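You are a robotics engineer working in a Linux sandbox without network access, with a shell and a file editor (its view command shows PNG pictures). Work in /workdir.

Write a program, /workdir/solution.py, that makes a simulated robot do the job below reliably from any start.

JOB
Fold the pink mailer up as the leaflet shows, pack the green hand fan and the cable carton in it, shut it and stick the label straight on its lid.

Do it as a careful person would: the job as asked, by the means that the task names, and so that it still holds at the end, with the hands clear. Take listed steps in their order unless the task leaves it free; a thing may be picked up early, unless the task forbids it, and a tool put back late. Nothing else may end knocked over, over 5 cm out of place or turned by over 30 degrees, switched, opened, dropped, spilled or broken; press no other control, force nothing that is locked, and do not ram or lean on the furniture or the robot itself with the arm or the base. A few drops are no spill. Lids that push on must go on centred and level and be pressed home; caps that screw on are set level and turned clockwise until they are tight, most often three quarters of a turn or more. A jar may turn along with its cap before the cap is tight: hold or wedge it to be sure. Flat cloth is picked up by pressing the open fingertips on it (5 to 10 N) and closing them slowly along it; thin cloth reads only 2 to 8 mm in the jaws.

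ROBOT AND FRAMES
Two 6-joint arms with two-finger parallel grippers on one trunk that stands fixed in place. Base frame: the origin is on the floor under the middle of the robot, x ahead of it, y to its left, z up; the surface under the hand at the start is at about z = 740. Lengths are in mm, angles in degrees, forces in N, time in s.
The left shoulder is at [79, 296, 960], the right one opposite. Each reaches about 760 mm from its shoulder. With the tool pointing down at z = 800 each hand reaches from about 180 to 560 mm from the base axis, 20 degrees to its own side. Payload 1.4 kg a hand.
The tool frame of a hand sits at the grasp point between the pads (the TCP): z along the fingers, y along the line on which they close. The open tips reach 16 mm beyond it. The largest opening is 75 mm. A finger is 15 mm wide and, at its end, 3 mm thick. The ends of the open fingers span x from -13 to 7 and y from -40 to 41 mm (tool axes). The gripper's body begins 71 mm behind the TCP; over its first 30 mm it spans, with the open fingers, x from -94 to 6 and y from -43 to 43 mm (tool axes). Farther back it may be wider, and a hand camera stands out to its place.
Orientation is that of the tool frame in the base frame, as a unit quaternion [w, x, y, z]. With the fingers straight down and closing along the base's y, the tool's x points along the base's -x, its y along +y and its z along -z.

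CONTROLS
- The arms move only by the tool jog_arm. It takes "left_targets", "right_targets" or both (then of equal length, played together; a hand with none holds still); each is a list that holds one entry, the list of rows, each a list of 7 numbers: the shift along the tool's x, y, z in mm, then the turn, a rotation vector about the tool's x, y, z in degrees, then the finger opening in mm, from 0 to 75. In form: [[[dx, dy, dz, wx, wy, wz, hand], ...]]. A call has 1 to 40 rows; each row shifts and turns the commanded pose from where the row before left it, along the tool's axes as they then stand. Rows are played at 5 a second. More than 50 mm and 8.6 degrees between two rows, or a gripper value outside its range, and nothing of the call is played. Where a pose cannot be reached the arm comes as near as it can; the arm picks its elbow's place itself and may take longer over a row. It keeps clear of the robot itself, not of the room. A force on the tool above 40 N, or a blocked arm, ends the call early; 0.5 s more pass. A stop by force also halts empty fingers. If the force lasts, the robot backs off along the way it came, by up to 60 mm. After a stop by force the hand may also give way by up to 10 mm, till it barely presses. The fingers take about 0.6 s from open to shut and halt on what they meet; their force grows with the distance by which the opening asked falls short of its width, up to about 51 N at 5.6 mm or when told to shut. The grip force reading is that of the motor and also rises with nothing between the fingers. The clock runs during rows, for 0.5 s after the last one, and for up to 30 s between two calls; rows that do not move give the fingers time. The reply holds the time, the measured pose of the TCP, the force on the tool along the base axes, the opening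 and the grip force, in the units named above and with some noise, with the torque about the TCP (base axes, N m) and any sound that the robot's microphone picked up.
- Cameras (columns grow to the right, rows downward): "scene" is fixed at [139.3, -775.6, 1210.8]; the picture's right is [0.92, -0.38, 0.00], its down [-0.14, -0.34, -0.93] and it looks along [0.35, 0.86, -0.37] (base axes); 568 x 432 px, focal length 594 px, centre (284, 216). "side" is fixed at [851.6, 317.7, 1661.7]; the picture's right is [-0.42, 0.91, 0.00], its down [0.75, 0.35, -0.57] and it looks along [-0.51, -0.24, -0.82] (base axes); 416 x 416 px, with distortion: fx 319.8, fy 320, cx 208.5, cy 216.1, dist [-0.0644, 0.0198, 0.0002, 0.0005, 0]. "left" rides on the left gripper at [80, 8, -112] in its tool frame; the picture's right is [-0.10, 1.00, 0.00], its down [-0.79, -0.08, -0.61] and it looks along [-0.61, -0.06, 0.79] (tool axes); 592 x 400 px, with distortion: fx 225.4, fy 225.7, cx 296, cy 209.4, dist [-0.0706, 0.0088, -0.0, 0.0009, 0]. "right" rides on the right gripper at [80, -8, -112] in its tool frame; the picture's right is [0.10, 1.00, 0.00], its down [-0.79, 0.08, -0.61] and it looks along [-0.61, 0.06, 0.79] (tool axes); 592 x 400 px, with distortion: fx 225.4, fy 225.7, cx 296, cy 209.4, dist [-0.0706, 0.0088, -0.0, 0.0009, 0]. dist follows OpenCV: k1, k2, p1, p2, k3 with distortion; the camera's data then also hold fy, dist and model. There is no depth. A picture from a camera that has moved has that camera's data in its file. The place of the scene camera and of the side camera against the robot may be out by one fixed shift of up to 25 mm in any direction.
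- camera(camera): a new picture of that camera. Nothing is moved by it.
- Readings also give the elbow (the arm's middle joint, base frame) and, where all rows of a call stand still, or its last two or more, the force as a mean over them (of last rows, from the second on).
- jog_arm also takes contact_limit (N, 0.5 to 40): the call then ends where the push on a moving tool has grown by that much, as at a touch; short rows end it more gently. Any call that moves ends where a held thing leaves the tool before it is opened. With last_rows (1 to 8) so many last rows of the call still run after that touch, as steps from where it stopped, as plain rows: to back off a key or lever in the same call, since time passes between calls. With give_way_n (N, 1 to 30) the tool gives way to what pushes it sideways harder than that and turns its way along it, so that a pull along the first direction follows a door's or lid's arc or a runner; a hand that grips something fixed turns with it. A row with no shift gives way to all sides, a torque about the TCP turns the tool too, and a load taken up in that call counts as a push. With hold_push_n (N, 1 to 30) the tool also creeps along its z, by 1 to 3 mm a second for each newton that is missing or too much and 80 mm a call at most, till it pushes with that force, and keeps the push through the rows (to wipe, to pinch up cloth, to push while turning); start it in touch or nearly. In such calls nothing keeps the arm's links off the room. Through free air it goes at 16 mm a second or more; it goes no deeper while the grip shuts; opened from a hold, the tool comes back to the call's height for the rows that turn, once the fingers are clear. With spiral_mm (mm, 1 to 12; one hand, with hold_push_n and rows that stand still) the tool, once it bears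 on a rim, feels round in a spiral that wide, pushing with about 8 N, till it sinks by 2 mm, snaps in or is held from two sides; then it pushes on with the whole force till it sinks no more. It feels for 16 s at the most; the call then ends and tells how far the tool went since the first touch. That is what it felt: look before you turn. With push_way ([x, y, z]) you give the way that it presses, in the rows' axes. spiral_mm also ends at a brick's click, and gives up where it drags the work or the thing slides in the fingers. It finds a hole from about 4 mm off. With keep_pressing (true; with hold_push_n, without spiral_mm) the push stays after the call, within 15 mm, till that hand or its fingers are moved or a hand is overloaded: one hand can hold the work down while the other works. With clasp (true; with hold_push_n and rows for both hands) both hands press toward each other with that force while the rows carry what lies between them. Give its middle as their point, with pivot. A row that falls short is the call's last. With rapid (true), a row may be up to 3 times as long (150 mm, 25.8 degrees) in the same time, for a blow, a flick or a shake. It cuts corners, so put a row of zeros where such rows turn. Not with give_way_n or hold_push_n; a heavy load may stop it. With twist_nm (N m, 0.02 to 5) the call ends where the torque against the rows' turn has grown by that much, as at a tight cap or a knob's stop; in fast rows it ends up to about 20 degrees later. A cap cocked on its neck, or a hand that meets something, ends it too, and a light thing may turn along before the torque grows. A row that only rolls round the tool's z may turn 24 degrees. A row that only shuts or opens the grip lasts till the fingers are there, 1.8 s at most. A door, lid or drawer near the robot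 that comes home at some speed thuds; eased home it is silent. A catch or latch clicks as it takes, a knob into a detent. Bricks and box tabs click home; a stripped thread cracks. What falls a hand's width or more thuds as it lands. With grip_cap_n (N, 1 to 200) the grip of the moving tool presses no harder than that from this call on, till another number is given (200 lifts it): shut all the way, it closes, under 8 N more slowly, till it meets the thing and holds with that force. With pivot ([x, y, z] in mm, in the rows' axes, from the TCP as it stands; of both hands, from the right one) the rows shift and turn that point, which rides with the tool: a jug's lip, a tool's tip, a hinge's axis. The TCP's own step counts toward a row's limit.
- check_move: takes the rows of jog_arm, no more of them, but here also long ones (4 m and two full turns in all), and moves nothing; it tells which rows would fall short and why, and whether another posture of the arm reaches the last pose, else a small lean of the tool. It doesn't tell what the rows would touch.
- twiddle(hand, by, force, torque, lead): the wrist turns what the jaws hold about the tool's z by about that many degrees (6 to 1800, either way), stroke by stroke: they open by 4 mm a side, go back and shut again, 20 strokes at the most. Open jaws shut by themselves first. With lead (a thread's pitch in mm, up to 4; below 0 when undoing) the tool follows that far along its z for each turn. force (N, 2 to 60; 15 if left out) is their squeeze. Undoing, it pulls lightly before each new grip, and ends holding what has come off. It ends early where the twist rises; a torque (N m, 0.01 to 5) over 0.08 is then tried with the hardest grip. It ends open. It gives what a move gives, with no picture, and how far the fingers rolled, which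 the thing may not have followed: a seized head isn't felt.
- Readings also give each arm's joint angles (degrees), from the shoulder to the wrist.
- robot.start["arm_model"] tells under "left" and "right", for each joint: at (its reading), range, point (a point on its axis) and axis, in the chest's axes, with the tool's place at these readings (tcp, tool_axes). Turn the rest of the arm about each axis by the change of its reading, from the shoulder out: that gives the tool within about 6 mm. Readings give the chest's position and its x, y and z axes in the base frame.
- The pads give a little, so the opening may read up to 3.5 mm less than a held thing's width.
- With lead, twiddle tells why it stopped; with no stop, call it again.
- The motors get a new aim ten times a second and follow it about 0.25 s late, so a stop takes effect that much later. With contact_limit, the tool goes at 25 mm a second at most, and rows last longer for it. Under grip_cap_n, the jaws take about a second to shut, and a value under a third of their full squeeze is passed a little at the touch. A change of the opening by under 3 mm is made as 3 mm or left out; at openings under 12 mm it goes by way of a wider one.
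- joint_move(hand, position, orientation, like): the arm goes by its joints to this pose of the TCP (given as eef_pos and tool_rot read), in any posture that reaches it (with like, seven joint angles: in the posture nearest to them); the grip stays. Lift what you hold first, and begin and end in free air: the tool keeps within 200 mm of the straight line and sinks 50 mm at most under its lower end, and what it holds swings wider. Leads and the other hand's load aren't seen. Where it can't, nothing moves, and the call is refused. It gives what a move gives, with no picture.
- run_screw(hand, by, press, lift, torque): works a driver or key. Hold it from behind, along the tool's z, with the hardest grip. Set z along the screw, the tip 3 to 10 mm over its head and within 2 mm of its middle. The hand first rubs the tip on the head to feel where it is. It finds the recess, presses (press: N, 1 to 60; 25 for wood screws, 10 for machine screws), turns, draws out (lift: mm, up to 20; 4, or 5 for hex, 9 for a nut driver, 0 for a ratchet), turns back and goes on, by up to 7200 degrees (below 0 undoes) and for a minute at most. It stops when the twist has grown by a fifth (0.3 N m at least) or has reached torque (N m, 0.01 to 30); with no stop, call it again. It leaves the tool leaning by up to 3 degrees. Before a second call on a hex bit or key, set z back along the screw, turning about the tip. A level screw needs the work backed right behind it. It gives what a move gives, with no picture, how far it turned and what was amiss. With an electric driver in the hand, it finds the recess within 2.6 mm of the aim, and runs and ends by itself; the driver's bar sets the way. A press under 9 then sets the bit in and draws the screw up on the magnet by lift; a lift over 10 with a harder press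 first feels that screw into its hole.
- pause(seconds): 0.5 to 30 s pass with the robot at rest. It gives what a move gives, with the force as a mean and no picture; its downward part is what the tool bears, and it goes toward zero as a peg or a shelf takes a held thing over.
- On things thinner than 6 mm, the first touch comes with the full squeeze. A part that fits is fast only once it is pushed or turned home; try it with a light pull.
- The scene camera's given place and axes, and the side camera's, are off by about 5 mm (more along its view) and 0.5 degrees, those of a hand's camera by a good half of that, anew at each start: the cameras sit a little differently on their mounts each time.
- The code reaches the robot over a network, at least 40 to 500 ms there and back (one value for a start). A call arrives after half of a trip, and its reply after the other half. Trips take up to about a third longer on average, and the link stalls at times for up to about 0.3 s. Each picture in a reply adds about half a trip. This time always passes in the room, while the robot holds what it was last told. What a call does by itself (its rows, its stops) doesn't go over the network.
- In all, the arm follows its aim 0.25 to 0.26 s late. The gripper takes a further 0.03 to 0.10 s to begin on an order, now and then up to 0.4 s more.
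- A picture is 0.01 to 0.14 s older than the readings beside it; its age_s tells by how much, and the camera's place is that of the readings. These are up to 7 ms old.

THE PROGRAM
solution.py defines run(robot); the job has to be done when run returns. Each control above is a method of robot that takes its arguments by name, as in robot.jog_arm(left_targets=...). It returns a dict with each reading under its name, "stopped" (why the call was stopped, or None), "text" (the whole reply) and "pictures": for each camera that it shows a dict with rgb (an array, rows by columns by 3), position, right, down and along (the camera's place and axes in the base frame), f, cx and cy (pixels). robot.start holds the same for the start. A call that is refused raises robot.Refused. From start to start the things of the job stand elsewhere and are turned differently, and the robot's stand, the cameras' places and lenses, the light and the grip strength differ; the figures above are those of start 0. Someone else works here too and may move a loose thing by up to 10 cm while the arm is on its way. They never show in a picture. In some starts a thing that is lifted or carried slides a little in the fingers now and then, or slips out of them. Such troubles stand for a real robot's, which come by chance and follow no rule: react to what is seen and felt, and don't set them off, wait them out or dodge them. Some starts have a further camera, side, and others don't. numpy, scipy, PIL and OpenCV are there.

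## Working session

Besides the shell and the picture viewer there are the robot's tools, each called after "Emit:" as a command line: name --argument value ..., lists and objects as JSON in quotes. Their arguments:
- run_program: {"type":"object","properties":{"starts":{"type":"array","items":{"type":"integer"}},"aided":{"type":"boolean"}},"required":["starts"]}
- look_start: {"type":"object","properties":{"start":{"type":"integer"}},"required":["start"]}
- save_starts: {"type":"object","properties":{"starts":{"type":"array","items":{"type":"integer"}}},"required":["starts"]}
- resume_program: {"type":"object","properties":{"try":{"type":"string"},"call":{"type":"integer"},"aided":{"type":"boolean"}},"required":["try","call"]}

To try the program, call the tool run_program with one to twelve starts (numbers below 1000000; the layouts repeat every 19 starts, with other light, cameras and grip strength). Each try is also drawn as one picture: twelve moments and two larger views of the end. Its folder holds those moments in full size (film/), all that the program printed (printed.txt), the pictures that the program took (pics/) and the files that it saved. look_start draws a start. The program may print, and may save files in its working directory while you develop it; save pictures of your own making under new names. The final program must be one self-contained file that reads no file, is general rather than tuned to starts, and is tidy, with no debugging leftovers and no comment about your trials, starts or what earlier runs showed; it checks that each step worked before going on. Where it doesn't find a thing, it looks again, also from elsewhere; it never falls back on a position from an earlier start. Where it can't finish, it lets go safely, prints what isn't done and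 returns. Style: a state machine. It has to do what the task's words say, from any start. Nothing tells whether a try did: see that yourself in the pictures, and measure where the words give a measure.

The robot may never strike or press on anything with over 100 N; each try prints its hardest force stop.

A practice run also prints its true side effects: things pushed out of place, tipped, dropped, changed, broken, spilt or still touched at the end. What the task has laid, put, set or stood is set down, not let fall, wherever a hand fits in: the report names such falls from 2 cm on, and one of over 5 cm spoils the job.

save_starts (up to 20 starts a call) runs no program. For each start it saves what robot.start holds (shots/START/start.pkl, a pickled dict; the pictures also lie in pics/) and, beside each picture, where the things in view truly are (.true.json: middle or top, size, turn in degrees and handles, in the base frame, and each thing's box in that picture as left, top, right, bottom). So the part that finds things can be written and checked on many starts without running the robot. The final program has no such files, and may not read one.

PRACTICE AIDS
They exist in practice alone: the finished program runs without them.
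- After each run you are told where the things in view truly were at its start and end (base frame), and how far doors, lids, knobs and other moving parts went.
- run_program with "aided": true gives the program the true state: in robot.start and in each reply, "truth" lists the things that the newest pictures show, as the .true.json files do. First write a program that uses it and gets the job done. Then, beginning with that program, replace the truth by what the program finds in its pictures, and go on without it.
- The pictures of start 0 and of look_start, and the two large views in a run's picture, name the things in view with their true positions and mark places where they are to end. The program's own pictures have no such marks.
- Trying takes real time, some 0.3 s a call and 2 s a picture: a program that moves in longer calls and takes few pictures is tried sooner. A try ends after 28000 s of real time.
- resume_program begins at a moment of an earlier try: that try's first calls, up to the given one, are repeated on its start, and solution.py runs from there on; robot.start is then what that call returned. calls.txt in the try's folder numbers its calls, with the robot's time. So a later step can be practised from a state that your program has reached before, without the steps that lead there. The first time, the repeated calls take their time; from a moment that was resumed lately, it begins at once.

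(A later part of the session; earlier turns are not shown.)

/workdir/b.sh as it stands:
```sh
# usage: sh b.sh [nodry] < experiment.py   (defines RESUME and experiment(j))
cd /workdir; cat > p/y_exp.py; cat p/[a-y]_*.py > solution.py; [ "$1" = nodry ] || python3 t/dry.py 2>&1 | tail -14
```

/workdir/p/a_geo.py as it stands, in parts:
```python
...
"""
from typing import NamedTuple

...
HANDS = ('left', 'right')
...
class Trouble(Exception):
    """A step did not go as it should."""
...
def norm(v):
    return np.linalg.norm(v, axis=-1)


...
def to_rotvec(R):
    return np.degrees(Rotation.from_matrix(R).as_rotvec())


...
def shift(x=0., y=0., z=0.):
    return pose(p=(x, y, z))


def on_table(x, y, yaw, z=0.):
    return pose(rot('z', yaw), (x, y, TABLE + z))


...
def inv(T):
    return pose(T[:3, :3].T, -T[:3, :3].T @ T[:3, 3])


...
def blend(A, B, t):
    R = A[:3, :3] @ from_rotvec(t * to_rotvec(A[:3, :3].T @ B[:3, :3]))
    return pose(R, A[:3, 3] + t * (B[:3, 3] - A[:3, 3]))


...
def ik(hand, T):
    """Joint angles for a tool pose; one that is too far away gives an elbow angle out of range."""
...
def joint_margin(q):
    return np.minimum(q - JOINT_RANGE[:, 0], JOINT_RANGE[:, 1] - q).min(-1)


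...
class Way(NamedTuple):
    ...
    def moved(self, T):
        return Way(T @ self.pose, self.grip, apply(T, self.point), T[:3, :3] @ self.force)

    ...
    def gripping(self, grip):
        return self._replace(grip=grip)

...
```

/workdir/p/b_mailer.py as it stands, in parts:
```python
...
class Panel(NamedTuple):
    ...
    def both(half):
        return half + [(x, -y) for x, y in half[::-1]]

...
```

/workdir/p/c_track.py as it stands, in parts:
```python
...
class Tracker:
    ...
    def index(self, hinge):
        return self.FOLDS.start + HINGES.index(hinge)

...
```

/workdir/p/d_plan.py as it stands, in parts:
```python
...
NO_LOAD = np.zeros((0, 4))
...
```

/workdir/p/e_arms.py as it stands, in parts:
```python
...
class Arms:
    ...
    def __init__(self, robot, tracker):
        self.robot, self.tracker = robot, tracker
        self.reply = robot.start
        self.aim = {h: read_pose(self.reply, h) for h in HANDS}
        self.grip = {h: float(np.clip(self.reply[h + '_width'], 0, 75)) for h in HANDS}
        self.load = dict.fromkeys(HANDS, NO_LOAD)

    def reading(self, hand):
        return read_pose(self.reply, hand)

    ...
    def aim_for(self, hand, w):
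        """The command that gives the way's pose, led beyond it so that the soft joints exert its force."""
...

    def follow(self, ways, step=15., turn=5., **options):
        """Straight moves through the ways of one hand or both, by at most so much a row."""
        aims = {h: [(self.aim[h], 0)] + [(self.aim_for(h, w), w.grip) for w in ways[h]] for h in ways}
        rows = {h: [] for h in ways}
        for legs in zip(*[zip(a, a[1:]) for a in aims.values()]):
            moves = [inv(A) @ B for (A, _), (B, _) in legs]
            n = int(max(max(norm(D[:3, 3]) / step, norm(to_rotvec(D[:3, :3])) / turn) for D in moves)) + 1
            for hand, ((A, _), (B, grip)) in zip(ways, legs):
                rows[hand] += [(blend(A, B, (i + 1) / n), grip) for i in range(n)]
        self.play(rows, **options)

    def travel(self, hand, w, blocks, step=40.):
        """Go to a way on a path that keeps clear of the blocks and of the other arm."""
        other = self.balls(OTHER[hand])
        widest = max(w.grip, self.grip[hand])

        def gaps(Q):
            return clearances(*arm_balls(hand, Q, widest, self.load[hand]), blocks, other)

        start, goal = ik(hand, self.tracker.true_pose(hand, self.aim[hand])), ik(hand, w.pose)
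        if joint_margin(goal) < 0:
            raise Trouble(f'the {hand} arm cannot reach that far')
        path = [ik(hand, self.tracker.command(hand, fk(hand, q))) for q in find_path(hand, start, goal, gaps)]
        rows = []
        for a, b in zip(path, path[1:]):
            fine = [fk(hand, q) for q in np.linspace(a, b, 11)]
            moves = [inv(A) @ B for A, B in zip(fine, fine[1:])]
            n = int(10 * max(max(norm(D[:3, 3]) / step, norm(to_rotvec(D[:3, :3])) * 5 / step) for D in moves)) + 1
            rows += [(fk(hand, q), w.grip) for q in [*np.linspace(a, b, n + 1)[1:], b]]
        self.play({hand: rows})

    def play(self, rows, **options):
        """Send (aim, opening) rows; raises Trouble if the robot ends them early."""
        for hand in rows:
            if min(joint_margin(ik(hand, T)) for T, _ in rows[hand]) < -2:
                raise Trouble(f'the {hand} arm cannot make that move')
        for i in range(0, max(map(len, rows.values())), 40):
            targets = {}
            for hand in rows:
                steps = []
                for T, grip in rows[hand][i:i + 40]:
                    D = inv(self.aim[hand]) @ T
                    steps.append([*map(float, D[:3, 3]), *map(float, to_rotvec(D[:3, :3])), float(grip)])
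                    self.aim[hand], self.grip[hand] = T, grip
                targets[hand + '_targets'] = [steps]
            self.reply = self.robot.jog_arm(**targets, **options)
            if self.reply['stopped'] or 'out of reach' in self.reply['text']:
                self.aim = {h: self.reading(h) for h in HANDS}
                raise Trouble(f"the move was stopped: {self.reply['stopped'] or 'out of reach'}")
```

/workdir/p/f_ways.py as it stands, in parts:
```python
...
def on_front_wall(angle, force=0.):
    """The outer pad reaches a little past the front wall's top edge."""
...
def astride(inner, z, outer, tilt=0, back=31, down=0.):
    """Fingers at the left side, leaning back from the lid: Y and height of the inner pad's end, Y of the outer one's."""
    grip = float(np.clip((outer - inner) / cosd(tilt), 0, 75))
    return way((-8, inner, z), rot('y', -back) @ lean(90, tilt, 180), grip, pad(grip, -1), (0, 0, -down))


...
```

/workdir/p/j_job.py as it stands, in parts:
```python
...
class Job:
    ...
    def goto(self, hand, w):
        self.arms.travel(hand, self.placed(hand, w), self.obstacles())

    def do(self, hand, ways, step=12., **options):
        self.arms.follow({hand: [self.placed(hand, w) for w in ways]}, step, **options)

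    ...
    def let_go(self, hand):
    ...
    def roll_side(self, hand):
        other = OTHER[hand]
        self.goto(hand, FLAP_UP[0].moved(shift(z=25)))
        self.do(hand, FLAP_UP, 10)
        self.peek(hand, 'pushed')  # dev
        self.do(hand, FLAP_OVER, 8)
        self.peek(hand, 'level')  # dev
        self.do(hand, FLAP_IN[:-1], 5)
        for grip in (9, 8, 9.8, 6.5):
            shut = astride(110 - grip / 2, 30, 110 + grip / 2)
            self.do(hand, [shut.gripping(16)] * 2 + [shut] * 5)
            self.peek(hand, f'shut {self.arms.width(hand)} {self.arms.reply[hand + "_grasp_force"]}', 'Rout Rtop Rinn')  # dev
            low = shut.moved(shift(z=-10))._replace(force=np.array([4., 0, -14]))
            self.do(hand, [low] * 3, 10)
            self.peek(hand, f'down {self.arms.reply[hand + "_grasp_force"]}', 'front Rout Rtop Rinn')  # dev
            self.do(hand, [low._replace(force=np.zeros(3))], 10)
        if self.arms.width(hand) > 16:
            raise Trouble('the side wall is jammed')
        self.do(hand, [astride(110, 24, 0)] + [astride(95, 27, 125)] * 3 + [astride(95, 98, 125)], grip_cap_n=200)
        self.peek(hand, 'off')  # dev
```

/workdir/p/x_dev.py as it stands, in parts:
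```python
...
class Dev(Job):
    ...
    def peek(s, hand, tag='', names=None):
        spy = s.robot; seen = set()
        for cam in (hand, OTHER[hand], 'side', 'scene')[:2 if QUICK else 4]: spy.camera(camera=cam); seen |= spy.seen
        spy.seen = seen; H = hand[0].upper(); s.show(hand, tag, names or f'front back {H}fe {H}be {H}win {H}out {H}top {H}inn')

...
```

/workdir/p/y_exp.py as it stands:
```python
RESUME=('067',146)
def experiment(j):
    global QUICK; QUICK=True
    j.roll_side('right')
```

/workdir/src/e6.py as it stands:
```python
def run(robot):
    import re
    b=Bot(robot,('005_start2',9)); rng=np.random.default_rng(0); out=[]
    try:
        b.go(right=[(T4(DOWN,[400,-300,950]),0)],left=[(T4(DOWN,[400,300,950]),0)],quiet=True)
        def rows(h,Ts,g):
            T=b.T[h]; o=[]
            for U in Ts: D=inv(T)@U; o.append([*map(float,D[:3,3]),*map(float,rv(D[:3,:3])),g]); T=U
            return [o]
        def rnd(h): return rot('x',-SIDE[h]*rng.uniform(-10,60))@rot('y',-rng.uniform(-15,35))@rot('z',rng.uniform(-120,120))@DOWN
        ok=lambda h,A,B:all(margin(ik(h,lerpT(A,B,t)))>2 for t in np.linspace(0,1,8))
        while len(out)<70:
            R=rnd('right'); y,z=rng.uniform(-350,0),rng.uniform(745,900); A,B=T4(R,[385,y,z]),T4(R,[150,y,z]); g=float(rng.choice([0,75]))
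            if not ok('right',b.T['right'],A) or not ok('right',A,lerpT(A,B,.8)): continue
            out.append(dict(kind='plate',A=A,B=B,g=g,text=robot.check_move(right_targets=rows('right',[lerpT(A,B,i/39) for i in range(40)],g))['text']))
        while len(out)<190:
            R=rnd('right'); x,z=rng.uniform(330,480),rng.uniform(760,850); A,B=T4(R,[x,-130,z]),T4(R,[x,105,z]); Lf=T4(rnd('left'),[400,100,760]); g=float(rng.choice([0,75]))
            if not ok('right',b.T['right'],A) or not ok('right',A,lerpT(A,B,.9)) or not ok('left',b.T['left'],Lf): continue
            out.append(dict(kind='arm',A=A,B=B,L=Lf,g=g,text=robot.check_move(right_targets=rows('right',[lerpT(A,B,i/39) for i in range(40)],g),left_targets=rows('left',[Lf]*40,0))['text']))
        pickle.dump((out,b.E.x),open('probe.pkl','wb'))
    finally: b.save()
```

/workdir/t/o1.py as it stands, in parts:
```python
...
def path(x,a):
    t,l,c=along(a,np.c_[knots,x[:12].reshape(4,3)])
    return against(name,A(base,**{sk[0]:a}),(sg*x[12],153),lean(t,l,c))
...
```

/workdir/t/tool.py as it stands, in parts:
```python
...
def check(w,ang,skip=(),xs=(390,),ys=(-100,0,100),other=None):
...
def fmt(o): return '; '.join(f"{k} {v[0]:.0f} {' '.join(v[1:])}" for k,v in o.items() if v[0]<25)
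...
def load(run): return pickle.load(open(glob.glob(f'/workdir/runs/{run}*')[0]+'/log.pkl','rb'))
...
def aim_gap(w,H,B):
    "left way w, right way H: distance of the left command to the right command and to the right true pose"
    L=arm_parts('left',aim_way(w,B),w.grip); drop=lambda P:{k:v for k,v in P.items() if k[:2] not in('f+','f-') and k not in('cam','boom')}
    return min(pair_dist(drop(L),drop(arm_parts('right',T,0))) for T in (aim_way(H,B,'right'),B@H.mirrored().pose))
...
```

```bash
cd /workdir; cat t/tool.py t/lg.py t/dry.py; tail -30 runs/071_start2/printed.txt; tail -12 runs/071_start2/calls.txt
```

```text
import glob,pickle,sys,os
for _f in sorted(glob.glob('/workdir/p/[a-w]_*.py')): exec(compile(open(_f).read(),_f,'exec'))
from scipy.spatial import cKDTree, ConvexHull
np.set_printoptions(suppress=True, precision=1, linewidth=200)
SHORT = {h: (h[0].upper() + {'front ear': 'fe', 'back ear': 'be'}.get(h.split(' ', 1)[1], h.split()[-1][:3]) if ' ' in h else h) for h in HINGES}
LONG = {v: k for k, v in SHORT.items()}
def A(base=FLAT,**kw):
    a=dict(base)
    for k,v in kw.items():
        for n in HINGES:
            if SHORT[n]==k or SHORT[n][1:]==k and ' ' in n: a[n]=v
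    return a
def hullpts(V,step):
    V=np.array(V,float); h=ConvexHull(V); out=[]
    for s in h.simplices:
        a,b,c=V[s]; n=int(np.ceil(max(norm(b-a),norm(c-a),norm(c-b))/step))
        out+=[a+(b-a)*i/n+(c-a)*j/n for i in range(n+1) for j in range(n+1-i)]
    out=np.array(out); _,k=np.unique(np.round(out/step*1.2),axis=0,return_index=True); return np.r_[V,out[k]]
def boxv(x,y,z): return [(a,b,c) for a in x for b in y for c in z]
def cyl(p,q,r,n=12):
    p,q=np.array(p,float),np.array(q,float); d=unit(q-p); u=unit(np.cross(d,[.3,.5,.81])); v=np.cross(d,u)
    return [e+r*(np.cos(a)*u+np.sin(a)*v) for e in (p,q) for a in np.arange(n)*2*np.pi/n]
FING=[boxv((-8,7),(0,3),(16,))+boxv((-33,7),(0,6.6),(-14,)), boxv((-33,7),(0,6.6),(-14,))+boxv((-68,7),(0,18),(-42,)), boxv((-68,7),(0,18),(-42,))+boxv((-95,7),(0,25),(-52,-60))]
PARTS={'rail':(5,boxv((-95,7),(-46,46),(-57,-82))),'barrel':(5,cyl((-44,0,-82),(-44,0,-195),29)),'boom':(5,boxv((-15,80),(-5,5),(-116,-126))),'cam':(5,[np.array(v)@rot('y',38)+[87,0,-121] for v in boxv((-12,12),(-20,20),(-12,12))]),
 'yawm':(3,cyl((-35,0,74.4),(-97,0,74.4),30)),'pitch':(3,cyl((0,-35,0),(0,35,0),32)+boxv((-60,-30),(-25,25),(60,))),'fore':(2,cyl((-60,0,40),(-60,0,215),36))}
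PP={k:hullpts(v,9 if j==5 else 14) for k,(j,v) in PARTS.items()}; FP=[hullpts(v,s) for v,s in zip(FING,(4,6,8))]
def arm_parts(h,T,w,verts=False):
    q=ik(h,T); ch=chain(h,q); Tq=fk(h,q); D=T@inv(Tq); out={}
    for k,(j,v) in PARTS.items(): out[k]=apply(D@(Tq if j==5 else pose(ch[j][2],ch[j][0])),v if verts else PP[k])
    for s in (1,-1):
        for i in range(3): out[f'f{"+" if s>0 else "-"}{i}']=apply(T,(np.array(FING[i] if verts else FP[i])+[0,w/2,0])*[1,s,1])
    return out
def box_dist(P,lo,hi):
    d=np.maximum(np.array(lo)-P,P-np.array(hi)); return norm(np.maximum(d,0))+np.minimum(d.max(1),0)
def seg_dist(P,a,b):
    t=np.clip((P-a)@(b-a)/((b-a)@(b-a)),0,1); return norm(P-a-t[:,None]*(b-a))
def body_gap(h,T,w):
    P=arm_parts(h,T,w); ch=chain(h,ik(h,T)); V=np.vstack([v for k,v in P.items() if k!='fore']); sh=shoulder(h)
    return min(min((box_dist(v,(-200,-450,790),(150,450,850)).min(),k) for k,v in P.items()),(seg_dist(V,sh-[0,0,110],sh).min()-40,'foot'),(seg_dist(V,ch[1][0],ch[2][0]).min()-35,'upper'))
def pair_dist(A,B):
    kb=list(B); t=cKDTree(np.vstack([B[k] for k in kb])); ib=np.repeat(np.arange(len(kb)),[len(B[k]) for k in kb]); best=(99,'','')
    for k,P in A.items():
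        d,i=t.query(P,distance_upper_bound=99); j=d.argmin()
        if d[j]<best[0]: best=(d[j],k,kb[ib[i[j]]])
    return best
def poly_dist(poly,p):
    a=poly[None]; e=np.roll(poly,-1,0)[None]-a; d=p[:,None]-a
    t=np.clip((d*e).sum(2)/(e*e).sum(2),0,1); return norm(d-t[...,None]*e).min(1)*~inside(poly,p)
def panel_clear(parts,B,ang,skip=(),far=30):
    "skip: panels that the fingers may touch"
    ks=[k for k in parts if k!='fore']; P=np.vstack([parts[k] for k in ks]); ib=np.repeat(np.arange(len(ks)),[len(parts[k]) for k in ks]); fin=np.array([k[:2] in('f+','f-') for k in ks])[ib]
    best=(far,'','')
    for n,T in panel_poses(B,ang).items():
        Q=(P-T[:3,3])@T[:3,:3]; po=PANELS[n].outline; m=(np.abs(Q[:,2]-1.5)<best[0]+2)&(Q[:,:2]>po.min(0)-best[0]).all(1)&(Q[:,:2]<po.max(0)+best[0]).all(1)
        if SHORT.get(n,n) in skip: m&=~fin
        if m.any():
            d=np.hypot(poly_dist(po,Q[m,:2]),np.maximum(np.abs(Q[m,2]-1.5)-1.5,0)); i=d.argmin()
            if d[i]<best[0]: best=(d[i],ks[ib[m][i]],SHORT.get(n,n))
    return best
def check(w,ang,skip=(),xs=(390,),ys=(-100,0,100),other=None):
    "left-hand way in the box frame"
    out={}
    def put(k,v): out[k]=min(out.get(k,v),v)
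    for x in xs:
      for i,y in enumerate(ys):
        B=on_table(x,y,0); T=B@w.pose; q=ik('left',T); m=np.minimum(q-JOINT_RANGE[:,0],JOINT_RANGE[:,1]-q); put('lim',(m.min(),f'q{m.argmin()} y{y}'))
        if m.min()<-5: continue
        P=arm_parts('left',T,w.grip)
        put('table',min((V[:,2].min()-740,k) for k,V in P.items() if k[-1]!='0'))
        g=body_gap('left',T,w.grip); put('body',(g[0]-14,g[1]))
        if i in (0,len(ys)-1) and x==xs[0]: put('card',panel_clear(P,B,ang,skip))
        if other is not None and i==len(ys)//2: put('hand',pair_dist(P,arm_parts('right',B@other.mirrored().pose,other.grip)))
    return out
def fmt(o): return '; '.join(f"{k} {v[0]:.0f} {' '.join(v[1:])}" for k,v in o.items() if v[0]<25)
def worst(o): return min(v[0] for v in o.values())
def faces_of(V):
    V=np.array(V,float); return [V[s] for s in ConvexHull(V).simplices]
def scene(B,ang,hands,extra=()):
    F=[(apply(T,np.c_[PANELS[n].outline,np.full(len(PANELS[n].outline),1.5)]),(170,160,245),True) for n,T in panel_poses(B,ang).items()]
    for h,(T,w) in hands.items():
        for k,V in arm_parts(h,T,w,True).items(): F+=[(f,(200,120,60) if h=='left' else (70,170,70),False) for f in faces_of(V)]
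    for V in extra: F+=[(f,(110,110,110),False) for f in faces_of(V)]
    return F
def render(F,B,az,el,c=(0,0,70),size=(400,330),sc=.75):
    d=-np.array([cosd(el)*cosd(az),cosd(el)*sind(az),sind(el)]); r=unit(np.cross(d,[0,0,1])); R=np.c_[r,np.cross(d,r),d]
    W,Hh=size; im=np.full((Hh,W,3),235,np.uint8); Z=np.full((Hh,W),1e9)
    for P,col,edge in F:
        Q=(apply(inv(B),P)-c)@R*sc+[W/2,Hh/2,0]; n=unit(np.cross(Q-Q.mean(0),np.roll(Q,-1,0)-Q.mean(0)).sum(0))
        lo=np.maximum(Q[:,:2].min(0).astype(int)-1,0); hi=np.minimum(Q[:,:2].max(0).astype(int)+2,size)
        if (hi<=lo).any(): continue
        m=np.zeros((hi-lo)[::-1],np.uint8); pts=np.int32((Q[:,:2]-lo)*16); cv2.fillPoly(m,[pts],1,shift=4)
        if edge: cv2.polylines(m,[pts],True,2,1,shift=4)
        x,y=np.meshgrid(np.arange(lo[0],hi[0]),np.arange(lo[1],hi[1])); z=np.clip(Q[0,2]-(n[0]*(x-Q[0,0])+n[1]*(y-Q[0,1]))/(n[2] if abs(n[2])>1e-3 else 1e-3),Q[:,2].min(),Q[:,2].max())-(m==2)*.8
        s=np.s_[lo[1]:hi[1],lo[0]:hi[0]]; k=(m>0)&(z<Z[s]); Z[s][k]=z[k]
        im[s][k]=np.array(col)*(.55+.45*abs(n@[.3,.5,.81])); im[s][k&(m==2)]=(40,20,90)
    return im
def sheet(ims,cols,f='/workdir/tmp/a.png'):
    ims=list(ims); H=max(i.shape[0] for i in ims); W=max(i.shape[1] for i in ims)
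    ims=[np.pad(i,((0,H-i.shape[0]),(0,W-i.shape[1]),(0,0))) for i in ims]
    while len(ims)%cols: ims.append(ims[0]*0)
    cv2.imwrite(f,np.vstack([np.hstack(ims[i:i+cols]) for i in range(0,len(ims),cols)]))
def draw(states,views,B=None,cols=None,**kw):
    B=on_table(390,0,0) if B is None else B
    sheet([render(scene(B,ang,{h:(B@(w if h=='left' else w.mirrored()).pose,w.grip) for h,w in hands.items()}),B,*v,**kw) for v in views for ang,hands in states],cols or len(states))
def load(run): return pickle.load(open(glob.glob(f'/workdir/runs/{run}*')[0]+'/log.pkl','rb'))
def optimise(f,x0,steps,n=250,seed=0):
    rng=np.random.default_rng(seed); x=np.array(x0,float); best=f(x); s=1.
    for i in range(n):
        c=x+rng.normal(0,1,len(x))*np.array(steps)*s*(rng.random(len(x))<max(.3,2/len(x))); v=f(c)
        if v>best: x,best=c,v
        s=1-.8*i/n
    return x,best
def aim_of(w,B):
    w=w.moved(B); q=ik('left',w.pose); tq=np.array([ax@np.cross(w.point-o,w.force) for o,ax,_ in chain('left',q)]); q2=q+np.degrees(tq/1000/JOINT_STIFFNESS); T=fk('left',q2)
    return norm(apply(T,TIP)-apply(w.pose,TIP)),joint_margin(q2),body_gap('left',T,w.grip)[0]
def aim_way(w,B,hand='left'):
    w=(w if hand=='left' else w.mirrored()).moved(B); q=ik(hand,w.pose); tq=np.array([ax@np.cross(w.point-o,w.force) for o,ax,_ in chain(hand,q)])
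    return fk(hand,q+np.degrees(tq/1000/JOINT_STIFFNESS))
def aim_gap(w,H,B):
    "left way w, right way H: distance of the left command to the right command and to the right true pose"
    L=arm_parts('left',aim_way(w,B),w.grip); drop=lambda P:{k:v for k,v in P.items() if k[:2] not in('f+','f-') and k not in('cam','boom')}
    return min(pair_dist(drop(L),drop(arm_parts('right',T,0))) for T in (aim_way(H,B,'right'),B@H.mirrored().pose))
import itertools
NF=2*len(FINGER_BALLS)
def scores(ways,ang,skip,xs=(365,),ys=(-100,100),other=None,cap=16,tip=0):
    "ball-model margin of many left-hand ways (box frame)"
    names=[n for n in PANELS for _ in range(2 if n.endswith('wing') else 1)]; out=np.full(len(ways),99.)
    grips=np.array([w.grip for w in ways])
    for x in xs:
      for y in ys:
        B=on_table(x,y,0); Q=np.array([ik('left',B@w.pose) for w in ways]); out=np.minimum(out,joint_margin(Q)); bl=mailer_blocks(B,ang)
        for g in set(grips):
            m=(grips==g)&(out>-5)
            if not m.any(): continue
            C,r=arm_balls('left',Q[m],g); s=clearances(C,r,FURNITURE[1:]).min(1)-12
            low=np.ones(len(r),bool); low[[i+k for i in range(6) for k in (0,NF//2)]]=False
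            s=np.minimum(s,clearances(C[:,low],r[low],FURNITURE[:1])[:,0]+3)
            s=np.minimum(s,clearances(C[:,NF:],r[NF:],bl).min(1))
            s=np.minimum(s,clearances(C[:,:NF],r[:NF],[b for b,n in zip(bl,names) if SHORT.get(n,n) not in skip]).min(1)+tip)
            if other is not None:
                o=other.mirrored().moved(B); s=np.minimum(s,clearances(C,r,[],arm_balls('right',ik('right',o.pose),o.grip))[:,0]-14)
            out[m]=np.minimum(out[m],s)
    return np.minimum(out,cap)
def best_path(keys,make,state,grid,lam=.05,keep=500,bonus=lambda k,p:0,**kw):
    "make(key,params)->way; state(key)->(angles,skip)"
    cand=list(itertools.product(*grid)); prev=None; hist=[]
    for k in keys:
        W=[make(k,p) for p in cand]; s=scores(W,*state(k),**kw); c=(kw.get('cap',16)-s)**2/8-np.array([bonus(k,p) for p in cand]); i=np.argsort(c+np.random.rand(len(c))*1e-3)[:keep]
        quat=Rotation.from_matrix([W[j].pose[:3,:3] for j in i]).as_quat(); cost=c[i]; back=None
        if prev is not None:
            d=2*np.degrees(np.arccos(np.clip(np.abs(quat@prev[0].T),0,1))); tot=prev[1]+lam*d+lam*d*d/30; back=tot.argmin(1); cost=cost+tot.min(1)
        prev=(quat,cost); hist.append((i,back,s))
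    j=prev[1].argmin(); out=[]
    for k,(i,back,s) in list(zip(keys,hist))[::-1]:
        out.append((k,*[int(v) for v in cand[i[j]]],'m%.0f'%s[i[j]])); j=back[j] if back is not None else 0
    return out[::-1]
def tip_angle(w,panel,ang,grow=6):
    "least angle (deg) by which the upper finger stands off the panel"
    T=panel_poses(EYE,ang)[panel]; c=np.vstack([(FC2+[0,w.grip/2,0])*[1,s,1] for s in (1,-1)]); Q=apply(inv(T)@w.pose,c); o=PANELS[panel].outline
    m=((Q[:,:2]>o.min(0)-grow)&(Q[:,:2]<o.max(0)+grow)).all(1); d=16-c[:,2]
    return np.degrees(np.arctan2(-Q[m,2],d[m])).min() if m.any() else 45.
FC2=np.array([(x,y,z) for z in np.arange(4,-57,-6.) for x in np.linspace(7,np.interp(z,[-52,-42,-14,16],[-95,-68,-33,-8]),4) for y in (0,np.interp(z,[-52,-42,-14,16],[25,18,6.6,3]))])
from tool import *
def states(run):
    L=load(run); t=Tracker(pickle.load(open('/workdir/shots/2/start.pkl','rb'))); r=None
    for l in L:
        t.x=l['x']; r=l['arms'] or l['r']; l['T']={h:t.true_pose(h,read_pose(r,h)) for h in HANDS}; l['w']={h:r[h+'_width'] for h in HANDS}; l['B']=t.box(); l['rd']=r
    return {l['n']:l for l in L}
if __name__=='__main__':
    S=states(sys.argv[1]); ns=eval('[%s]'%sys.argv[2])
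    if sys.argv[3]=='pic':
        ims=[]
        for n in ns:
            if S[n]['call']=='camera':
                im=list(S[n]['r']['pictures'].values())[0]['rgb'][...,::-1].copy(); cv2.putText(im,str(n),(4,16),0,.6,(0,255,255),2); ims.append(cv2.resize(im,None,fx=float(sys.argv[5]),fy=float(sys.argv[5]),interpolation=cv2.INTER_AREA))
        sheet(ims,int(sys.argv[4]))
    elif sys.argv[3]=='txt':
        for n in ns:
            l=S[n]; print(n,l['call'],'%.1f'%l['rd']['time_s'],*[f"{h[0]}{apply(inv(l['B'])@l['T'][h],TIP).round()}" for h in HANDS],*[f"{SHORT[k]}={v:.0f}" for k,v in l['ang'].items() if abs(v)>2 and k in l['seen']],l['tbox'],l['x'][42:45])
    else:
        kw=eval('dict(%s)'%sys.argv[4]) if len(sys.argv)>4 else {}; ims=[]
        for v in eval(sys.argv[3]):
            for n in ns:
                l=S[n]; im=render(scene(l['B'],l['ang'],{h:(l['T'][h],l['w'][h]) for h in HANDS},[boxv((50,150),(-450,450),(790,850))]),l['B'],*v,**kw); cv2.putText(im,str(n),(4,14),0,.5,(0,0,0),1); ims.append(im)
        sheet(ims,len(ns))
import sys,pickle,os
sys.path.insert(0,'/workdir/t'); import tool as T, numpy as np, time
g={'__name__':'sol'}; exec(compile(open('/workdir/solution.py').read(),'solution.py','exec'),g); g['DRY']=True; worst={}
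class Fake:
    def __init__(s): s.start=pickle.load(open('/workdir/shots/%s/start.pkl'%os.environ.get('S','2'),'rb')); s.t=0
    def __getattr__(s,k):
        def call(**kw):
            j=s.job; r=dict(s.start,stopped=None,text='time: 0',truth=[]); s.t+=.5+.2*max([len(v[0]) for a,v in kw.items() if a.endswith('targets')],default=0); r['time_s']=s.t
            for h in T.HANDS:
                A=s.last.get(h,j.arms.aim[h]); r[h+'_eef_pos']=A[:3,3]; r[h+'_tool_rot']=np.roll(T.Rotation.from_matrix(A[:3,:3]).as_quat(),1); r[h+'_width']=j.arms.grip[h]
            return r
        return call
fake=Fake(); fake.last={}
init=g['Dev'].__init__
def init2(s,r):
    fake.job=s; r.tbox=r.tbox or [318,-10,741,-2,0]; init(s,r)
g['Dev'].__init__=init2
follow=g['Arms'].follow; play=g['Arms'].play; travel=g['Arms'].travel
def follow2(s,ways,*a,**k):
    f=sys._getframe(1)
    while f.f_code.co_name in('do','follow2'): f=f.f_back
    w=worst.setdefault(f.f_code.co_name,dict(lim=(99,),hand=(99,),plate=(99,),table=(99,)))
    for i in range(min(map(len,ways.values()))):
        for h in ways: s_.true[h]=(ways[h][i].pose,ways[h][i].grip)
        A={h:T.arm_parts(h,*s_.true.get(h,(s.where(h),s.grip[h]))) for h in T.HANDS}; w['hand']=min(w['hand'],T.pair_dist(A['left'],A['right']))
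        for h in ways:
            q=T.ik(h,s.aim_for(h,ways[h][i])); w['lim']=min(w['lim'],(T.joint_margin(q),h[0],str(q.round())))
            w['plate']=min(w['plate'],(*T.body_gap(h,s.aim_for(h,ways[h][i]),ways[h][i].grip),h[0]))
            w['table']=min(w['table'],*[(P[:,2].min()-740,h[0],k) for k,P in A[h].items() if k[-1]!='0'])
    for h in ways: fake.last[h]=s.tracker.command(h,ways[h][-1].pose)
    follow(s,ways,*a,**k)
def travel2(s,h,w,*a,**k):
    fake.last.pop(h,0); s_.true.pop(h,0); t=time.time(); travel(s,h,w,*a,**k)
    if time.time()-t>3: print('slow plan %.0f s'%(time.time()-t),sys._getframe(2).f_code.co_name)
class s_: true={}
g['Arms'].follow=follow2; g['Arms'].travel=travel2
D=g['Dev']; D.look=lambda s,*a,**k:None; D.show=lambda s,*a,**k:None; D.snapshot=lambda s,*a:None
D.edge_height=lambda s,h,e:30*('back' in sys._getframe(1).f_locals)
def after(name,f):
    if not hasattr(D,name): return
    old=getattr(D,name)
    def new(s,*a,**k):
        out=old(s,*a,**k)
        for key,v in f(*a,**k).items():
            if key=='box': s.tracker.x[42:45]=v[0,3],v[1,3],T.yaw_of(v)
            else: s.tracker.x[s.tracker.index(key)]=v
        return out
    setattr(D,name,new)
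after('drag',lambda goal,*a,**k:{'box':goal}); after('lift_edge',lambda h,e,top:{e.hinge.replace('left',h):22})
after('raise_wall',lambda w,t:{w:.4*t}); after('crease_back_wall',lambda:{'back':85}); after('crease_front_wall',lambda:{'front':85})
after('bend_flap',lambda h:{f'{h} outer':3,f'{h} top':10}); after('fold_ear',lambda h,w:{f'{h} {w} ear':80}); after('roll_side',lambda h,*a:{f'{h} outer':90,f'{h} top':90,f'{h} inner':90})
try: g['run'](fake); print('dry done, t=%.0f'%fake.t)
finally:
    for t,w in worst.items():
        bad=[f"{k} {v[0]:.0f} {' '.join(v[1:])}" for k,v in w.items() if v[0]<dict(lim=4,hand=15,plate=20,table=4)[k]]
        if bad: print(repr(t),'; '.join(bad))
#150 pushed r[ -8 -80 113] e[ 0 -4 -1] F[-1 -3  0] w0 front=86? back=87? Rfe=90 Rbe=90 Rwin=0 Rout=90 Rtop=30 Rinn=16 box[375, 16, 742, -1, 0]
#153 level r[ -7 -89  74] e[6 3 7] F[-1 -3  2] w75 front=83 back=87? Rfe=90 Rbe=90 Rwin=0 Rout=90 Rtop=66 Rinn=30 box[375, 16, 742, -1, 0]
  NOTE 155 ['stopped in row 6 (right hand): the held thing left the tool; the commanded pose is now the measured one']
TROUBLE 155 the move was stopped: stopped in row 6 (right hand): the held thing left the tool; the commanded pose is now the measured one ['experiment', 'roll_side', 'do', 'follow', 'play']
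== end @155 t=364 front=84 back=84? Lfe=-7 Lbe=-16 Lwin=22? Rfe=90 Rbe=90 Rout=90 Rtop=69 Rinn=111 box[375, 16, 742, -1, 0]
144 338.2 s jog_arm
145 341.2 s jog_arm
146 341.5 s camera
147 344.0 s jog_arm
148 352.1 s jog_arm
149 352.4 s camera
150 352.8 s camera
151 356.8 s jog_arm
152 357.1 s camera
153 357.5 s camera
154 361.1 s jog_arm
155 363.5 s jog_arm
```

```bash
cd /workdir; python3 - <<'E'
import re
s=open('p/e_arms.py').read()
a=s.index('    def follow(self'); b=s.index('    def travel(self')
s=s[:a]+'''    def rows(self, aims, step=15., turn=5.):
        """Rows of at most so much that lead one hand or both through lists of (aim, opening)."""
        aims = {h: [(self.aim[h], 0)] + aims[h] for h in aims}
        rows = {h: [] for h in aims}
        for legs in zip(*[zip(a, a[1:]) for a in aims.values()]):
            moves = [inv(A) @ B for (A, _), (B, _) in legs]
            n = int(max(max(norm(D[:3, 3]) / step, norm(to_rotvec(D[:3, :3])) / turn) for D in moves)) + 1
            for hand, ((A, _), (B, grip)) in zip(aims, legs):
                rows[hand] += [(blend(A, B, (i + 1) / n), grip) for i in range(n)]
        return rows

    def follow(self, ways, step=15., turn=5., **options):
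        """Straight moves through the ways of one hand or both."""
        self.play(self.rows({h: [(self.aim_for(h, w), w.grip) for w in ways[h]] for h in ways}, step, turn), **options)

'''+s[b:]
a=s.index('    def play(self')
s=s[:a]+'''    def play(self, rows, **options):
        """Send (aim, opening) rows; raises Trouble if the robot ends them early."""
        for hand in rows:
            if min(joint_margin(ik(hand, T)) for T, _ in rows[hand]) < -2:
                raise Trouble(f'the {hand} arm cannot make that move')
        done = 0
        while done < max(map(len, rows.values())):
            targets = {}
            for hand in rows:
                steps = []
                for T, grip in rows[hand][done:done + 40]:
                    D = inv(self.aim[hand]) @ T
                    steps.append([*map(float, D[:3, 3]), *map(float, to_rotvec(D[:3, :3])), float(grip)])
                    self.aim[hand], self.grip[hand] = T, grip
                targets[hand + '_targets'] = [steps]
            self.reply = self.robot.jog_arm(**targets, **options)
            self.clicks += self.reply['text'].count('click')
            stop = self.reply['stopped'] or 'out of reach' * ('out of reach' in self.reply['text'])
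            if not stop:
                done += 40
                continue
            meant, self.aim = self.aim, {h: self.reading(h) for h in HANDS}
            slip = re.search(r'row (\\d+) .*held thing left', stop)
            if not slip or any(len(self.load[h]) for h in rows):
                raise Trouble(f'the move was stopped: {stop}')
            done += int(slip[1])
            self.play(self.rows({h: [rows[h][done - 1] if h in rows else (meant[h], self.grip[h])] for h in HANDS}))
'''
s=s.replace("        self.load = dict.fromkeys(HANDS, NO_LOAD)\n","        self.load = dict.fromkeys(HANDS, NO_LOAD)\n        self.clicks = 0\n")
open('p/e_arms.py','w').write(s)
s=open('p/a_geo.py').read().replace("from typing import","import re\nfrom typing import"); open('p/a_geo.py','w').write(s)
s=open('p/j_job.py').read()
a=s.index("        for grip in (9, 8, 9.8, 6.5):")
s=s[:a]
open('p/j_job.py','w').write(s)
E
python3 - <<'E'
import sys; sys.path.insert(0,'/workdir/t')
from tool import *
for run,ns in (('070',range(155,175)),('059',range(255,281))):
    for l in load(run):
        if l['n'] in ns and l['call']!='camera':
            h='right' if run=='070' else 'left'
            print(run,l['n'],[l['ang'][f'{h} {k}'] for k in ('outer','top','inner')],[l['ang'][k] for k in ('front','back')],l['r'][h+'_width'],l['r'][h+'_grasp_force'],l['rows'].get('grip_cap_n'),'click' in l['r']['text'])
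E
sh b.sh <<'E'
RESUME=('067',146)
def experiment(j):
    global QUICK; QUICK=True
    h='right'; j.roll_side(h)
    def pk(t): j.peek(h,f'{t} g{j.arms.reply[h+"_grasp_force"]}','front Rout Rtop Rinn')
    F=lambda w,*f: w._replace(force=np.array(f,float))
    for out,down in ((6,6),(10,3),(10,10)):
        shut=astride(105,30,114)
        j.do(h,[shut.gripping(0)]*7,grip_cap_n=25); pk('shut')
        w=astride(105,28,125)
        j.do(h,[F(shut.gripping(0),1,out*.6,-down)]*2+[F(w,1,out*.6,-down)]*3,10,grip_cap_n=200); pk('open')
        j.do(h,[F(w,1,out,-down)]*3,5); pk('push')
        j.do(h,[F(w,1,out*1.5,-down)]*3,5); pk('push')
        j.do(h,[w],10)
        if j.arms.clicks: break
E
```

```text
070 155 [90.0, 69.5, 110.5] [83.9, 87.2] 8.6 31.8 None False
070 156 [90.0, 69.5, 110.5] [83.9, 87.2] 8.6 32.2 None False
070 159 [90.0, 69.5, 110.5] [83.9, 87.2] 8.6 31.6 7 False
070 162 [90.0, 69.7, 110.3] [83.9, 87.2] 8.6 31.2 7 False
070 165 [90.0, 69.8, 110.3] [83.9, 87.2] 8.6 31.4 4 False
070 168 [89.9, 69.2, 109.7] [83.9, 87.2] 29.8 0.0 200 False
059 255 [89.8, 75.9, 103.4] [84.8, 89.0] 0.0 17.0 None False
059 260 [89.7, 81.5, 97.9] [85.8, 89.0] 0.0 16.7 None True
059 264 [89.7, 81.5, 97.9] [87.7, 89.0] 0.0 16.9 None False
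059 268 [89.7, 81.5, 97.9] [87.7, 89.0] 0.0 16.7 None False
059 272 [89.6, 87.8, 91.7] [87.8, 89.0] 0.0 16.3 None False
059 276 [89.6, 88.0, 91.5] [87.8, 89.0] 0.0 16.1 None False
dry done, t=65
'experiment' plate -4 cam r
```

Emit:
resume_program --try "runs/067_start2" --call 146 --aided true

```text
start 2: the program ran to its end; ended at 402 s after 41 calls; force stops 0; side effects: mb right inner is still touched; mb left side is still touched; picture: runs/072_start2/film.png
truly, at the start (base frame, mm): pink mailer middle [318.0, -10.0, 741.0], turned -92.0 degrees; green hand fan middle [248.0, 391.0, 761.0], turned -166.0 degrees; pink mailer inside top [322.0, -10.0, 743.0], turned -92.0 degrees; cable carton middle [532.0, 304.0, 749.0], turned -173.0 degrees; label middle [503.0, -377.0, 815.0], turned -97.0 degrees; pink mailer left inner wall middle [325.0, 222.0, 741.0], turned to 0.0 degrees (shut 90.0, open 0.0); pink mailer left wall top middle [324.0, 182.0, 741.0], turned to 0.0 degrees (shut 90.0, open 0.0); pink mailer left outer wall middle [322.0, 141.0, 741.0], turned to 0.0 degrees (shut 90.0, open 0.0); pink mailer left back ear middle [420.0, 125.0, 741.0], turned to 0.0 degrees (shut 90.0, open 0.0); pink mailer right front ear middle [216.0, -144.0, 741.0], turned to -0.0 degrees (shut 90.0, open 0.0); pink mailer right outer wall middle [313.0, -160.0, 741.0], turned to -0.0 degrees (shut 90.0, open 0.0); pink mailer left front ear middle [224.0, 131.0, 741.0], turned to -0.0 degrees (shut 90.0, open 0.0); pink mailer front wall middle [219.0, -7.0, 741.0], turned to 0.0 degrees (shut 90.0, open 0.0); pink mailer right wall top middle [312.0, -201.0, 741.0], turned to 0.0 degrees (shut 90.0, open 0.0); pink mailer right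 back ear middle [412.0, -150.0, 741.0], turned to 0.0 degrees (shut 90.0, open 0.0); pink mailer right inner wall middle [311.0, -242.0, 741.0], turned to 0.0 degrees (shut 90.0, open 0.0)
truly, at the end (base frame, mm): pink mailer middle [371.0, 6.0, 741.0], turned -92.0 degrees; green hand fan middle [248.0, 391.0, 761.0], turned -166.0 degrees; cable carton middle [532.0, 304.0, 749.0], turned -173.0 degrees; label middle [503.0, -377.0, 815.0], turned -97.0 degrees; pink mailer right front ear middle [330.0, -103.0, 780.0], turned to 89.6 degrees (shut 90.0, open 0.0); pink mailer right outer wall middle [368.0, -107.0, 779.0], turned to 89.9 degrees (shut 90.0, open 0.0); pink mailer right inner wall middle [368.0, -101.0, 782.0], turned to 109.6 degrees (shut 90.0, open 0.0); pink mailer left outer wall middle [375.0, 157.0, 741.0], turned to -0.0 degrees (shut 90.0, open 0.0); pink mailer left wall top middle [376.0, 198.0, 741.0], turned to 0.6 degrees (shut 90.0, open 0.0); pink mailer right wall top middle [368.0, -104.0, 818.0], turned to 70.4 degrees (shut 90.0, open 0.0); pink mailer right back ear middle [405.0, -105.0, 780.0], turned to 89.6 degrees (shut 90.0, open 0.0); pink mailer left front ear middle [306.0, 146.0, 777.0], turned to -7.2 degrees (shut 90.0, open 0.0); pink mailer left inner wall middle [378.0, 238.0, 742.0], turned to 0.0 degrees (shut 90.0, open 0.0); pink mailer left back ear middle [448.0, 141.0, 777.0], turned to -16.4 degrees (shut 90.0, open 0.0); pink mailer front wall middle [305.0, 8.0, 779.0], turned to 83.8 degrees (shut 90.0, open 0.0); pink mailer right lid wing middle [442.0, -126.0, 876.0], turned to 0.1 degrees (shut 90.0, open 0.0)
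truly, parts that move: pink mailer left inner wall turns from 90 (shut) to 0 (open) degrees: 0 at the start, 0 to 0 on the way, 0 at the end; pink mailer left wall top turns from 90 (shut) to 0 (open) degrees: 0 at the start, 0 to 0.6 on the way, 0.6 at the end; pink mailer left outer wall turns from 90 (shut) to 0 (open) degrees: 0 at the start, 0 to 0.2 on the way, -0 at the end; pink mailer left back ear turns from 90 (shut) to 0 (open) degrees: 0 at the start, -16.5 to 0 on the way, -16.4 at the end; pink mailer right front ear turns from 90 (shut) to 0 (open) degrees: -0 at the start, -0 to 90 on the way, 89.6 at the end; pink mailer right outer wall turns from 90 (shut) to 0 (open) degrees: -0 at the start, -0 to 90.3 on the way, 89.9 at the end; pink mailer left front ear turns from 90 (shut) to 0 (open) degrees: -0 at the start, -7.3 to -0 on the way, -7.2 at the end; pink mailer front wall turns from 90 (shut) to 0 (open) degrees: 0 at the start, 0 to 85.7 on the way, 83.8 at the end
#150 pushed r[ -9 -81 112] e[-1 -5 -2] F[-1 -3  0] w0 front=86? back=87? Rfe=90 Rbe=90 Rwin=0 Rout=90 Rtop=31 Rinn=16 box[375, 16, 742, -1, 0]
#153 level r[ -8 -89  73] e[6 3 7] F[ 0 -1  2] w75 front=83 back=87? Rfe=90 Rbe=90 Rwin=0 Rout=90 Rtop=67 Rinn=30 box[375, 16, 741, -1, 0]
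#157 shut g32.2 r[ -10 -110   30] e[-2  0  0] F[0 0 0] w9 front=84 Rout=90 Rtop=69 Rinn=111 box[375, 16, 742, -1, 0]
#160 open g1.0 r[ -14 -116   24] e[17 39 15] F[0 4 3] w20 front=84 Rout=90 Rtop=69 Rinn=109 box[375, 16, 741, -1, 0]
#163 push g2.9 r[ -16 -118   23] e[21 54 15] F[0 6 3] w20 front=84 Rout=90 Rtop=69 Rinn=109 box[375, 16, 741, -1, 0]
#166 push g4.2 r[ -17 -120   22] e[27 73 15] F[0 7 3] w20 front=84 Rout=90 Rtop=70 Rinn=110 box[375, 16, 741, -1, 0]
#170 shut g35.7 r[ -10 -109   30] e[-2  0  0] F[ 0 -1  0] w9 front=84 Rout=90 Rtop=69 Rinn=111 box[375, 16, 742, -1, 0]
#173 open g3.0 r[ -12 -119   27] e[13 45 12] F[1 8 1] w20 front=84 Rout=90 Rtop=70 Rinn=110 box[374, 16, 741, -1, 0]
#176 push g5.4 r[ -14 -121   25] e[21 71 12] F[-2  9  2] w20 front=84 Rout=90 Rtop=70 Rinn=110 box[374, 16, 741, -1, 0]
#179 push g6.6 r[ -17 -130   24] e[31 95 10] F[ 0 14  1] w21 front=84 Rout=90 Rtop=71 Rinn=109 box[373, 7, 741, -1, 0]
#183 shut g34.4 r[ -10 -118   29] e[-2 -8 -1] F[-1 -4  2] w9 front=84 Rout=90 Rtop=68 Rinn=112 box[373, 7, 742, -1, 0]
#186 open g3.3 r[ -22 -128   17] e[30 55 16] F[-1  5  4] w20 front=84 Rout=90 Rtop=70 Rinn=110 box[371, 6, 741, -2, 0]
  NOTE 187 ["right hand out of reach, approached as far as the arm can: row 1 (row 1: the arm would meet the robot's body; short by 3.0 mm and 1.0 degrees)"]
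TROUBLE 187 the move was stopped: out of reach ['experiment', 'do', 'follow', 'play']
== end @187 t=402 front=84 back=84? Lfe=-7 Lbe=-16 Lwin=22? Rfe=90 Rbe=90 Rout=90 Rtop=70 Rinn=110 box[371, 6, 741, -2, 0]
```

```bash
cd /workdir; cat > t/o9.py <<'E'
from tool import *
ang=A(front=88,back=88,Rfe=90,Rbe=90,Rout=90,Rtop=70,Rinn=110,Lwin=22)
H=astride(105,28,125)._replace(force=np.array([1.,3,-6]))
for Y in (-50,-20,20,50,70):
    w=on_front_wall(92,2).moved(shift(y=Y+50))
    print(Y,fmt(check(w,ang,('front',),xs=(365,),other=H)),aim_gap(w,H,on_table(365,0,0)))
E
cd t; python3 o9.py; cd ..
sh b.sh <<'E'
RESUME=('067',146)
def experiment(j):
    global QUICK; QUICK=True
    h='right'; j.roll_side(h)
    def pk(t,h=h): j.peek(h,f'{t} g{j.arms.reply[h+"_grasp_force"]}','front back Rout Rtop Rinn')
    F=lambda w,*f: w._replace(force=np.array(f,float))
    shut=astride(105,30,114)
    j.do(h,[shut.gripping(0)]*7,grip_cap_n=25); pk('shut')
    w=astride(105,28,125)
    j.do(h,[F(shut.gripping(0),1,3,-6)]*2+[F(w,1,3,-6)]*3,10,grip_cap_n=200); pk('open')
    j.let_go('left')
    fw=lambda a,f=0: on_front_wall(a,f).moved(shift(y=90))
    start = fw(66).moved(shift(x=-6))
    j.goto('left', start.moved(shift(z=20)))
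    j.do('left', [start, fw(80, 1), fw(92, 2)], 5); pk('front','left')
    j.do('left', [fw(92, 4)]*2, 5); pk('front','left')
    j.do(h,[F(w.moved(shift(z=-8)),4,0,-13)]*3,8); pk('down')
    j.do('left', [fw(80), start, start.moved(shift(z=30))], 8)
    j.do(h,[w,astride(95,27,125),astride(95,98,125)],10); pk('off')
E
```

```text
-50 lim -5 q2 y-100; hand 1 barrel barrel (np.float64(0.6365973090922161), 'barrel', 'barrel')
-20 hand 1 rail boom (np.float64(0.8653030734425107), 'rail', 'barrel')
20 hand 2 yawm barrel (np.float64(0.6051504007868723), 'yawm', 'pitch')
50 hand 2 yawm yawm (np.float64(1.6496468796204407), 'yawm', 'yawm')
70 hand 5 yawm yawm (np.float64(2.082138308421115), 'yawm', 'yawm')
dry done, t=46
'experiment' hand 1 yawm yawm
'let_go' table -5 l f+1
```

Emit:
resume_program --try "runs/067_start2" --call 146 --aided true

```text
start 2: the program ran to its end; ended at 376 s after 16 calls; force stops 0; side effects: mb right side is still touched; mb right inner is still touched; picture: runs/073_start2/film.png
truly, at the start (base frame, mm): pink mailer middle [318.0, -10.0, 741.0], turned -92.0 degrees; green hand fan middle [248.0, 391.0, 761.0], turned -166.0 degrees; pink mailer inside top [322.0, -10.0, 743.0], turned -92.0 degrees; cable carton middle [532.0, 304.0, 749.0], turned -173.0 degrees; label middle [503.0, -377.0, 815.0], turned -97.0 degrees; pink mailer left inner wall middle [325.0, 222.0, 741.0], turned to 0.0 degrees (shut 90.0, open 0.0); pink mailer left wall top middle [324.0, 182.0, 741.0], turned to 0.0 degrees (shut 90.0, open 0.0); pink mailer left outer wall middle [322.0, 141.0, 741.0], turned to 0.0 degrees (shut 90.0, open 0.0); pink mailer left back ear middle [420.0, 125.0, 741.0], turned to 0.0 degrees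 (shut 90.0, open 0.0); pink mailer right front ear middle [216.0, -144.0, 741.0], turned to -0.0 degrees (shut 90.0, open 0.0); pink mailer right outer wall middle [313.0, -160.0, 741.0], turned to -0.0 degrees (shut 90.0, open 0.0); pink mailer left front ear middle [224.0, 131.0, 741.0], turned to -0.0 degrees (shut 90.0, open 0.0); pink mailer front wall middle [219.0, -7.0, 741.0], turned to 0.0 degrees (shut 90.0, open 0.0); pink mailer right wall top middle [312.0, -201.0, 741.0], turned to 0.0 degrees (shut 90.0, open 0.0); pink mailer right back ear middle [412.0, -150.0, 741.0], turned to 0.0 degrees (shut 90.0, open 0.0); pink mailer right inner wall middle [311.0, -242.0, 741.0], turned to 0.0 degrees (shut 90.0, open 0.0)
truly, at the end (base frame, mm): pink mailer middle [367.0, -11.0, 741.0], turned -91.0 degrees; cable carton middle [532.0, 304.0, 749.0], turned -173.0 degrees; label middle [503.0, -377.0, 815.0], turned -97.0 degrees; pink mailer right front ear middle [328.0, -120.0, 780.0], turned to 89.5 degrees (shut 90.0, open 0.0); pink mailer right outer wall middle [366.0, -124.0, 779.0], turned to 89.6 degrees (shut 90.0, open 0.0); pink mailer right inner wall middle [366.0, -114.0, 782.0], turned to 104.3 degrees (shut 90.0, open 0.0); pink mailer right wall top middle [366.0, -121.0, 818.0], turned to 68.9 degrees (shut 90.0, open 0.0); pink mailer right back ear middle [403.0, -121.0, 780.0], turned to 89.5 degrees (shut 90.0, open 0.0); pink mailer left front ear middle [299.0, 127.0, 777.0], turned to -7.2 degrees (shut 90.0, open 0.0); pink mailer front wall middle [301.0, -10.0, 779.0], turned to 83.8 degrees (shut 90.0, open 0.0); pink mailer back wall middle [432.0, -11.0, 779.0], turned to 84.2 degrees (shut 90.0, open 0.0); pink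 mailer right lid wing middle [441.0, -142.0, 876.0], turned to 0.1 degrees (shut 90.0, open 0.0); pink mailer left outer wall middle [368.0, 140.0, 742.0], turned to 0.0 degrees (shut 90.0, open 0.0); pink mailer left lid wing middle [432.0, 117.0, 877.0], turned to 22.2 degrees (shut 90.0, open 0.0); pink mailer lid middle [442.0, -11.0, 876.0], turned to 0.3 degrees (shut 90.0, open 0.0); pink mailer left wall top middle [369.0, 181.0, 742.0], turned to 0.5 degrees (shut 90.0, open 0.0)
truly, parts that move: pink mailer left inner wall turns from 90 (shut) to 0 (open) degrees: 0 at the start, 0 to 0 on the way, 0 at the end; pink mailer left wall top turns from 90 (shut) to 0 (open) degrees: 0 at the start, 0 to 0.6 on the way, 0.5 at the end; pink mailer left outer wall turns from 90 (shut) to 0 (open) degrees: 0 at the start, 0 to 0 on the way, 0 at the end; pink mailer left back ear turns from 90 (shut) to 0 (open) degrees: 0 at the start, -16.5 to 0 on the way, -16.5 at the end; pink mailer right front ear turns from 90 (shut) to 0 (open) degrees: -0 at the start, -0 to 90 on the way, 89.5 at the end; pink mailer right outer wall turns from 90 (shut) to 0 (open) degrees: -0 at the start, -0 to 90.3 on the way, 89.6 at the end; pink mailer left front ear turns from 90 (shut) to 0 (open) degrees: -0 at the start, -7.3 to -0 on the way, -7.2 at the end; pink mailer front wall turns from 90 (shut) to 0 (open) degrees: 0 at the start, 0 to 85.7 on the way, 83.8 at the end
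#150 pushed r[ -8 -80 113] e[ 0 -4 -1] F[-1 -3  1] w0 front=86? back=87? Rfe=90 Rbe=90 Rwin=0 Rout=90 Rtop=30 Rinn=16 box[375, 16, 742, -1, 0]
#153 level r[ -8 -88  74] e[6 4 7] F[ 0 -3  0] w75 front=83 back=87? Rfe=90 Rbe=90 Rwin=0 Rout=90 Rtop=66 Rinn=30 box[375, 16, 742, -1, 0]
#157 shut g34.4 r[ -10 -110   30] e[-2  0  0] F[0 0 0] w9 front=84 back=84? Rout=90 Rtop=69 Rinn=111 box[375, 16, 742, -1, 0]
#160 open g1.5 r[ -14 -116   25] e[16 35 14] F[1 3 3] w20 front=84 back=84? Rout=90 Rtop=69 Rinn=109 box[375, 16, 741, -1, 0]
  NOTE 162 ['left hand out of reach, approached as far as the arm can: row 18 (row 18: the arm would meet the other arm; short by 6.0 mm and 3.0 degrees)']
TROUBLE 162 the move was stopped: out of reach ['experiment', 'goto', 'travel', 'play']
== end @162 t=376 front=84 back=84 Lfe=-7 Lbe=-16? Lwin=22 Rfe=90 Rbe=90 Rout=90 Rtop=69 Rinn=104 box[367, -11, 741, -1, 0]
```

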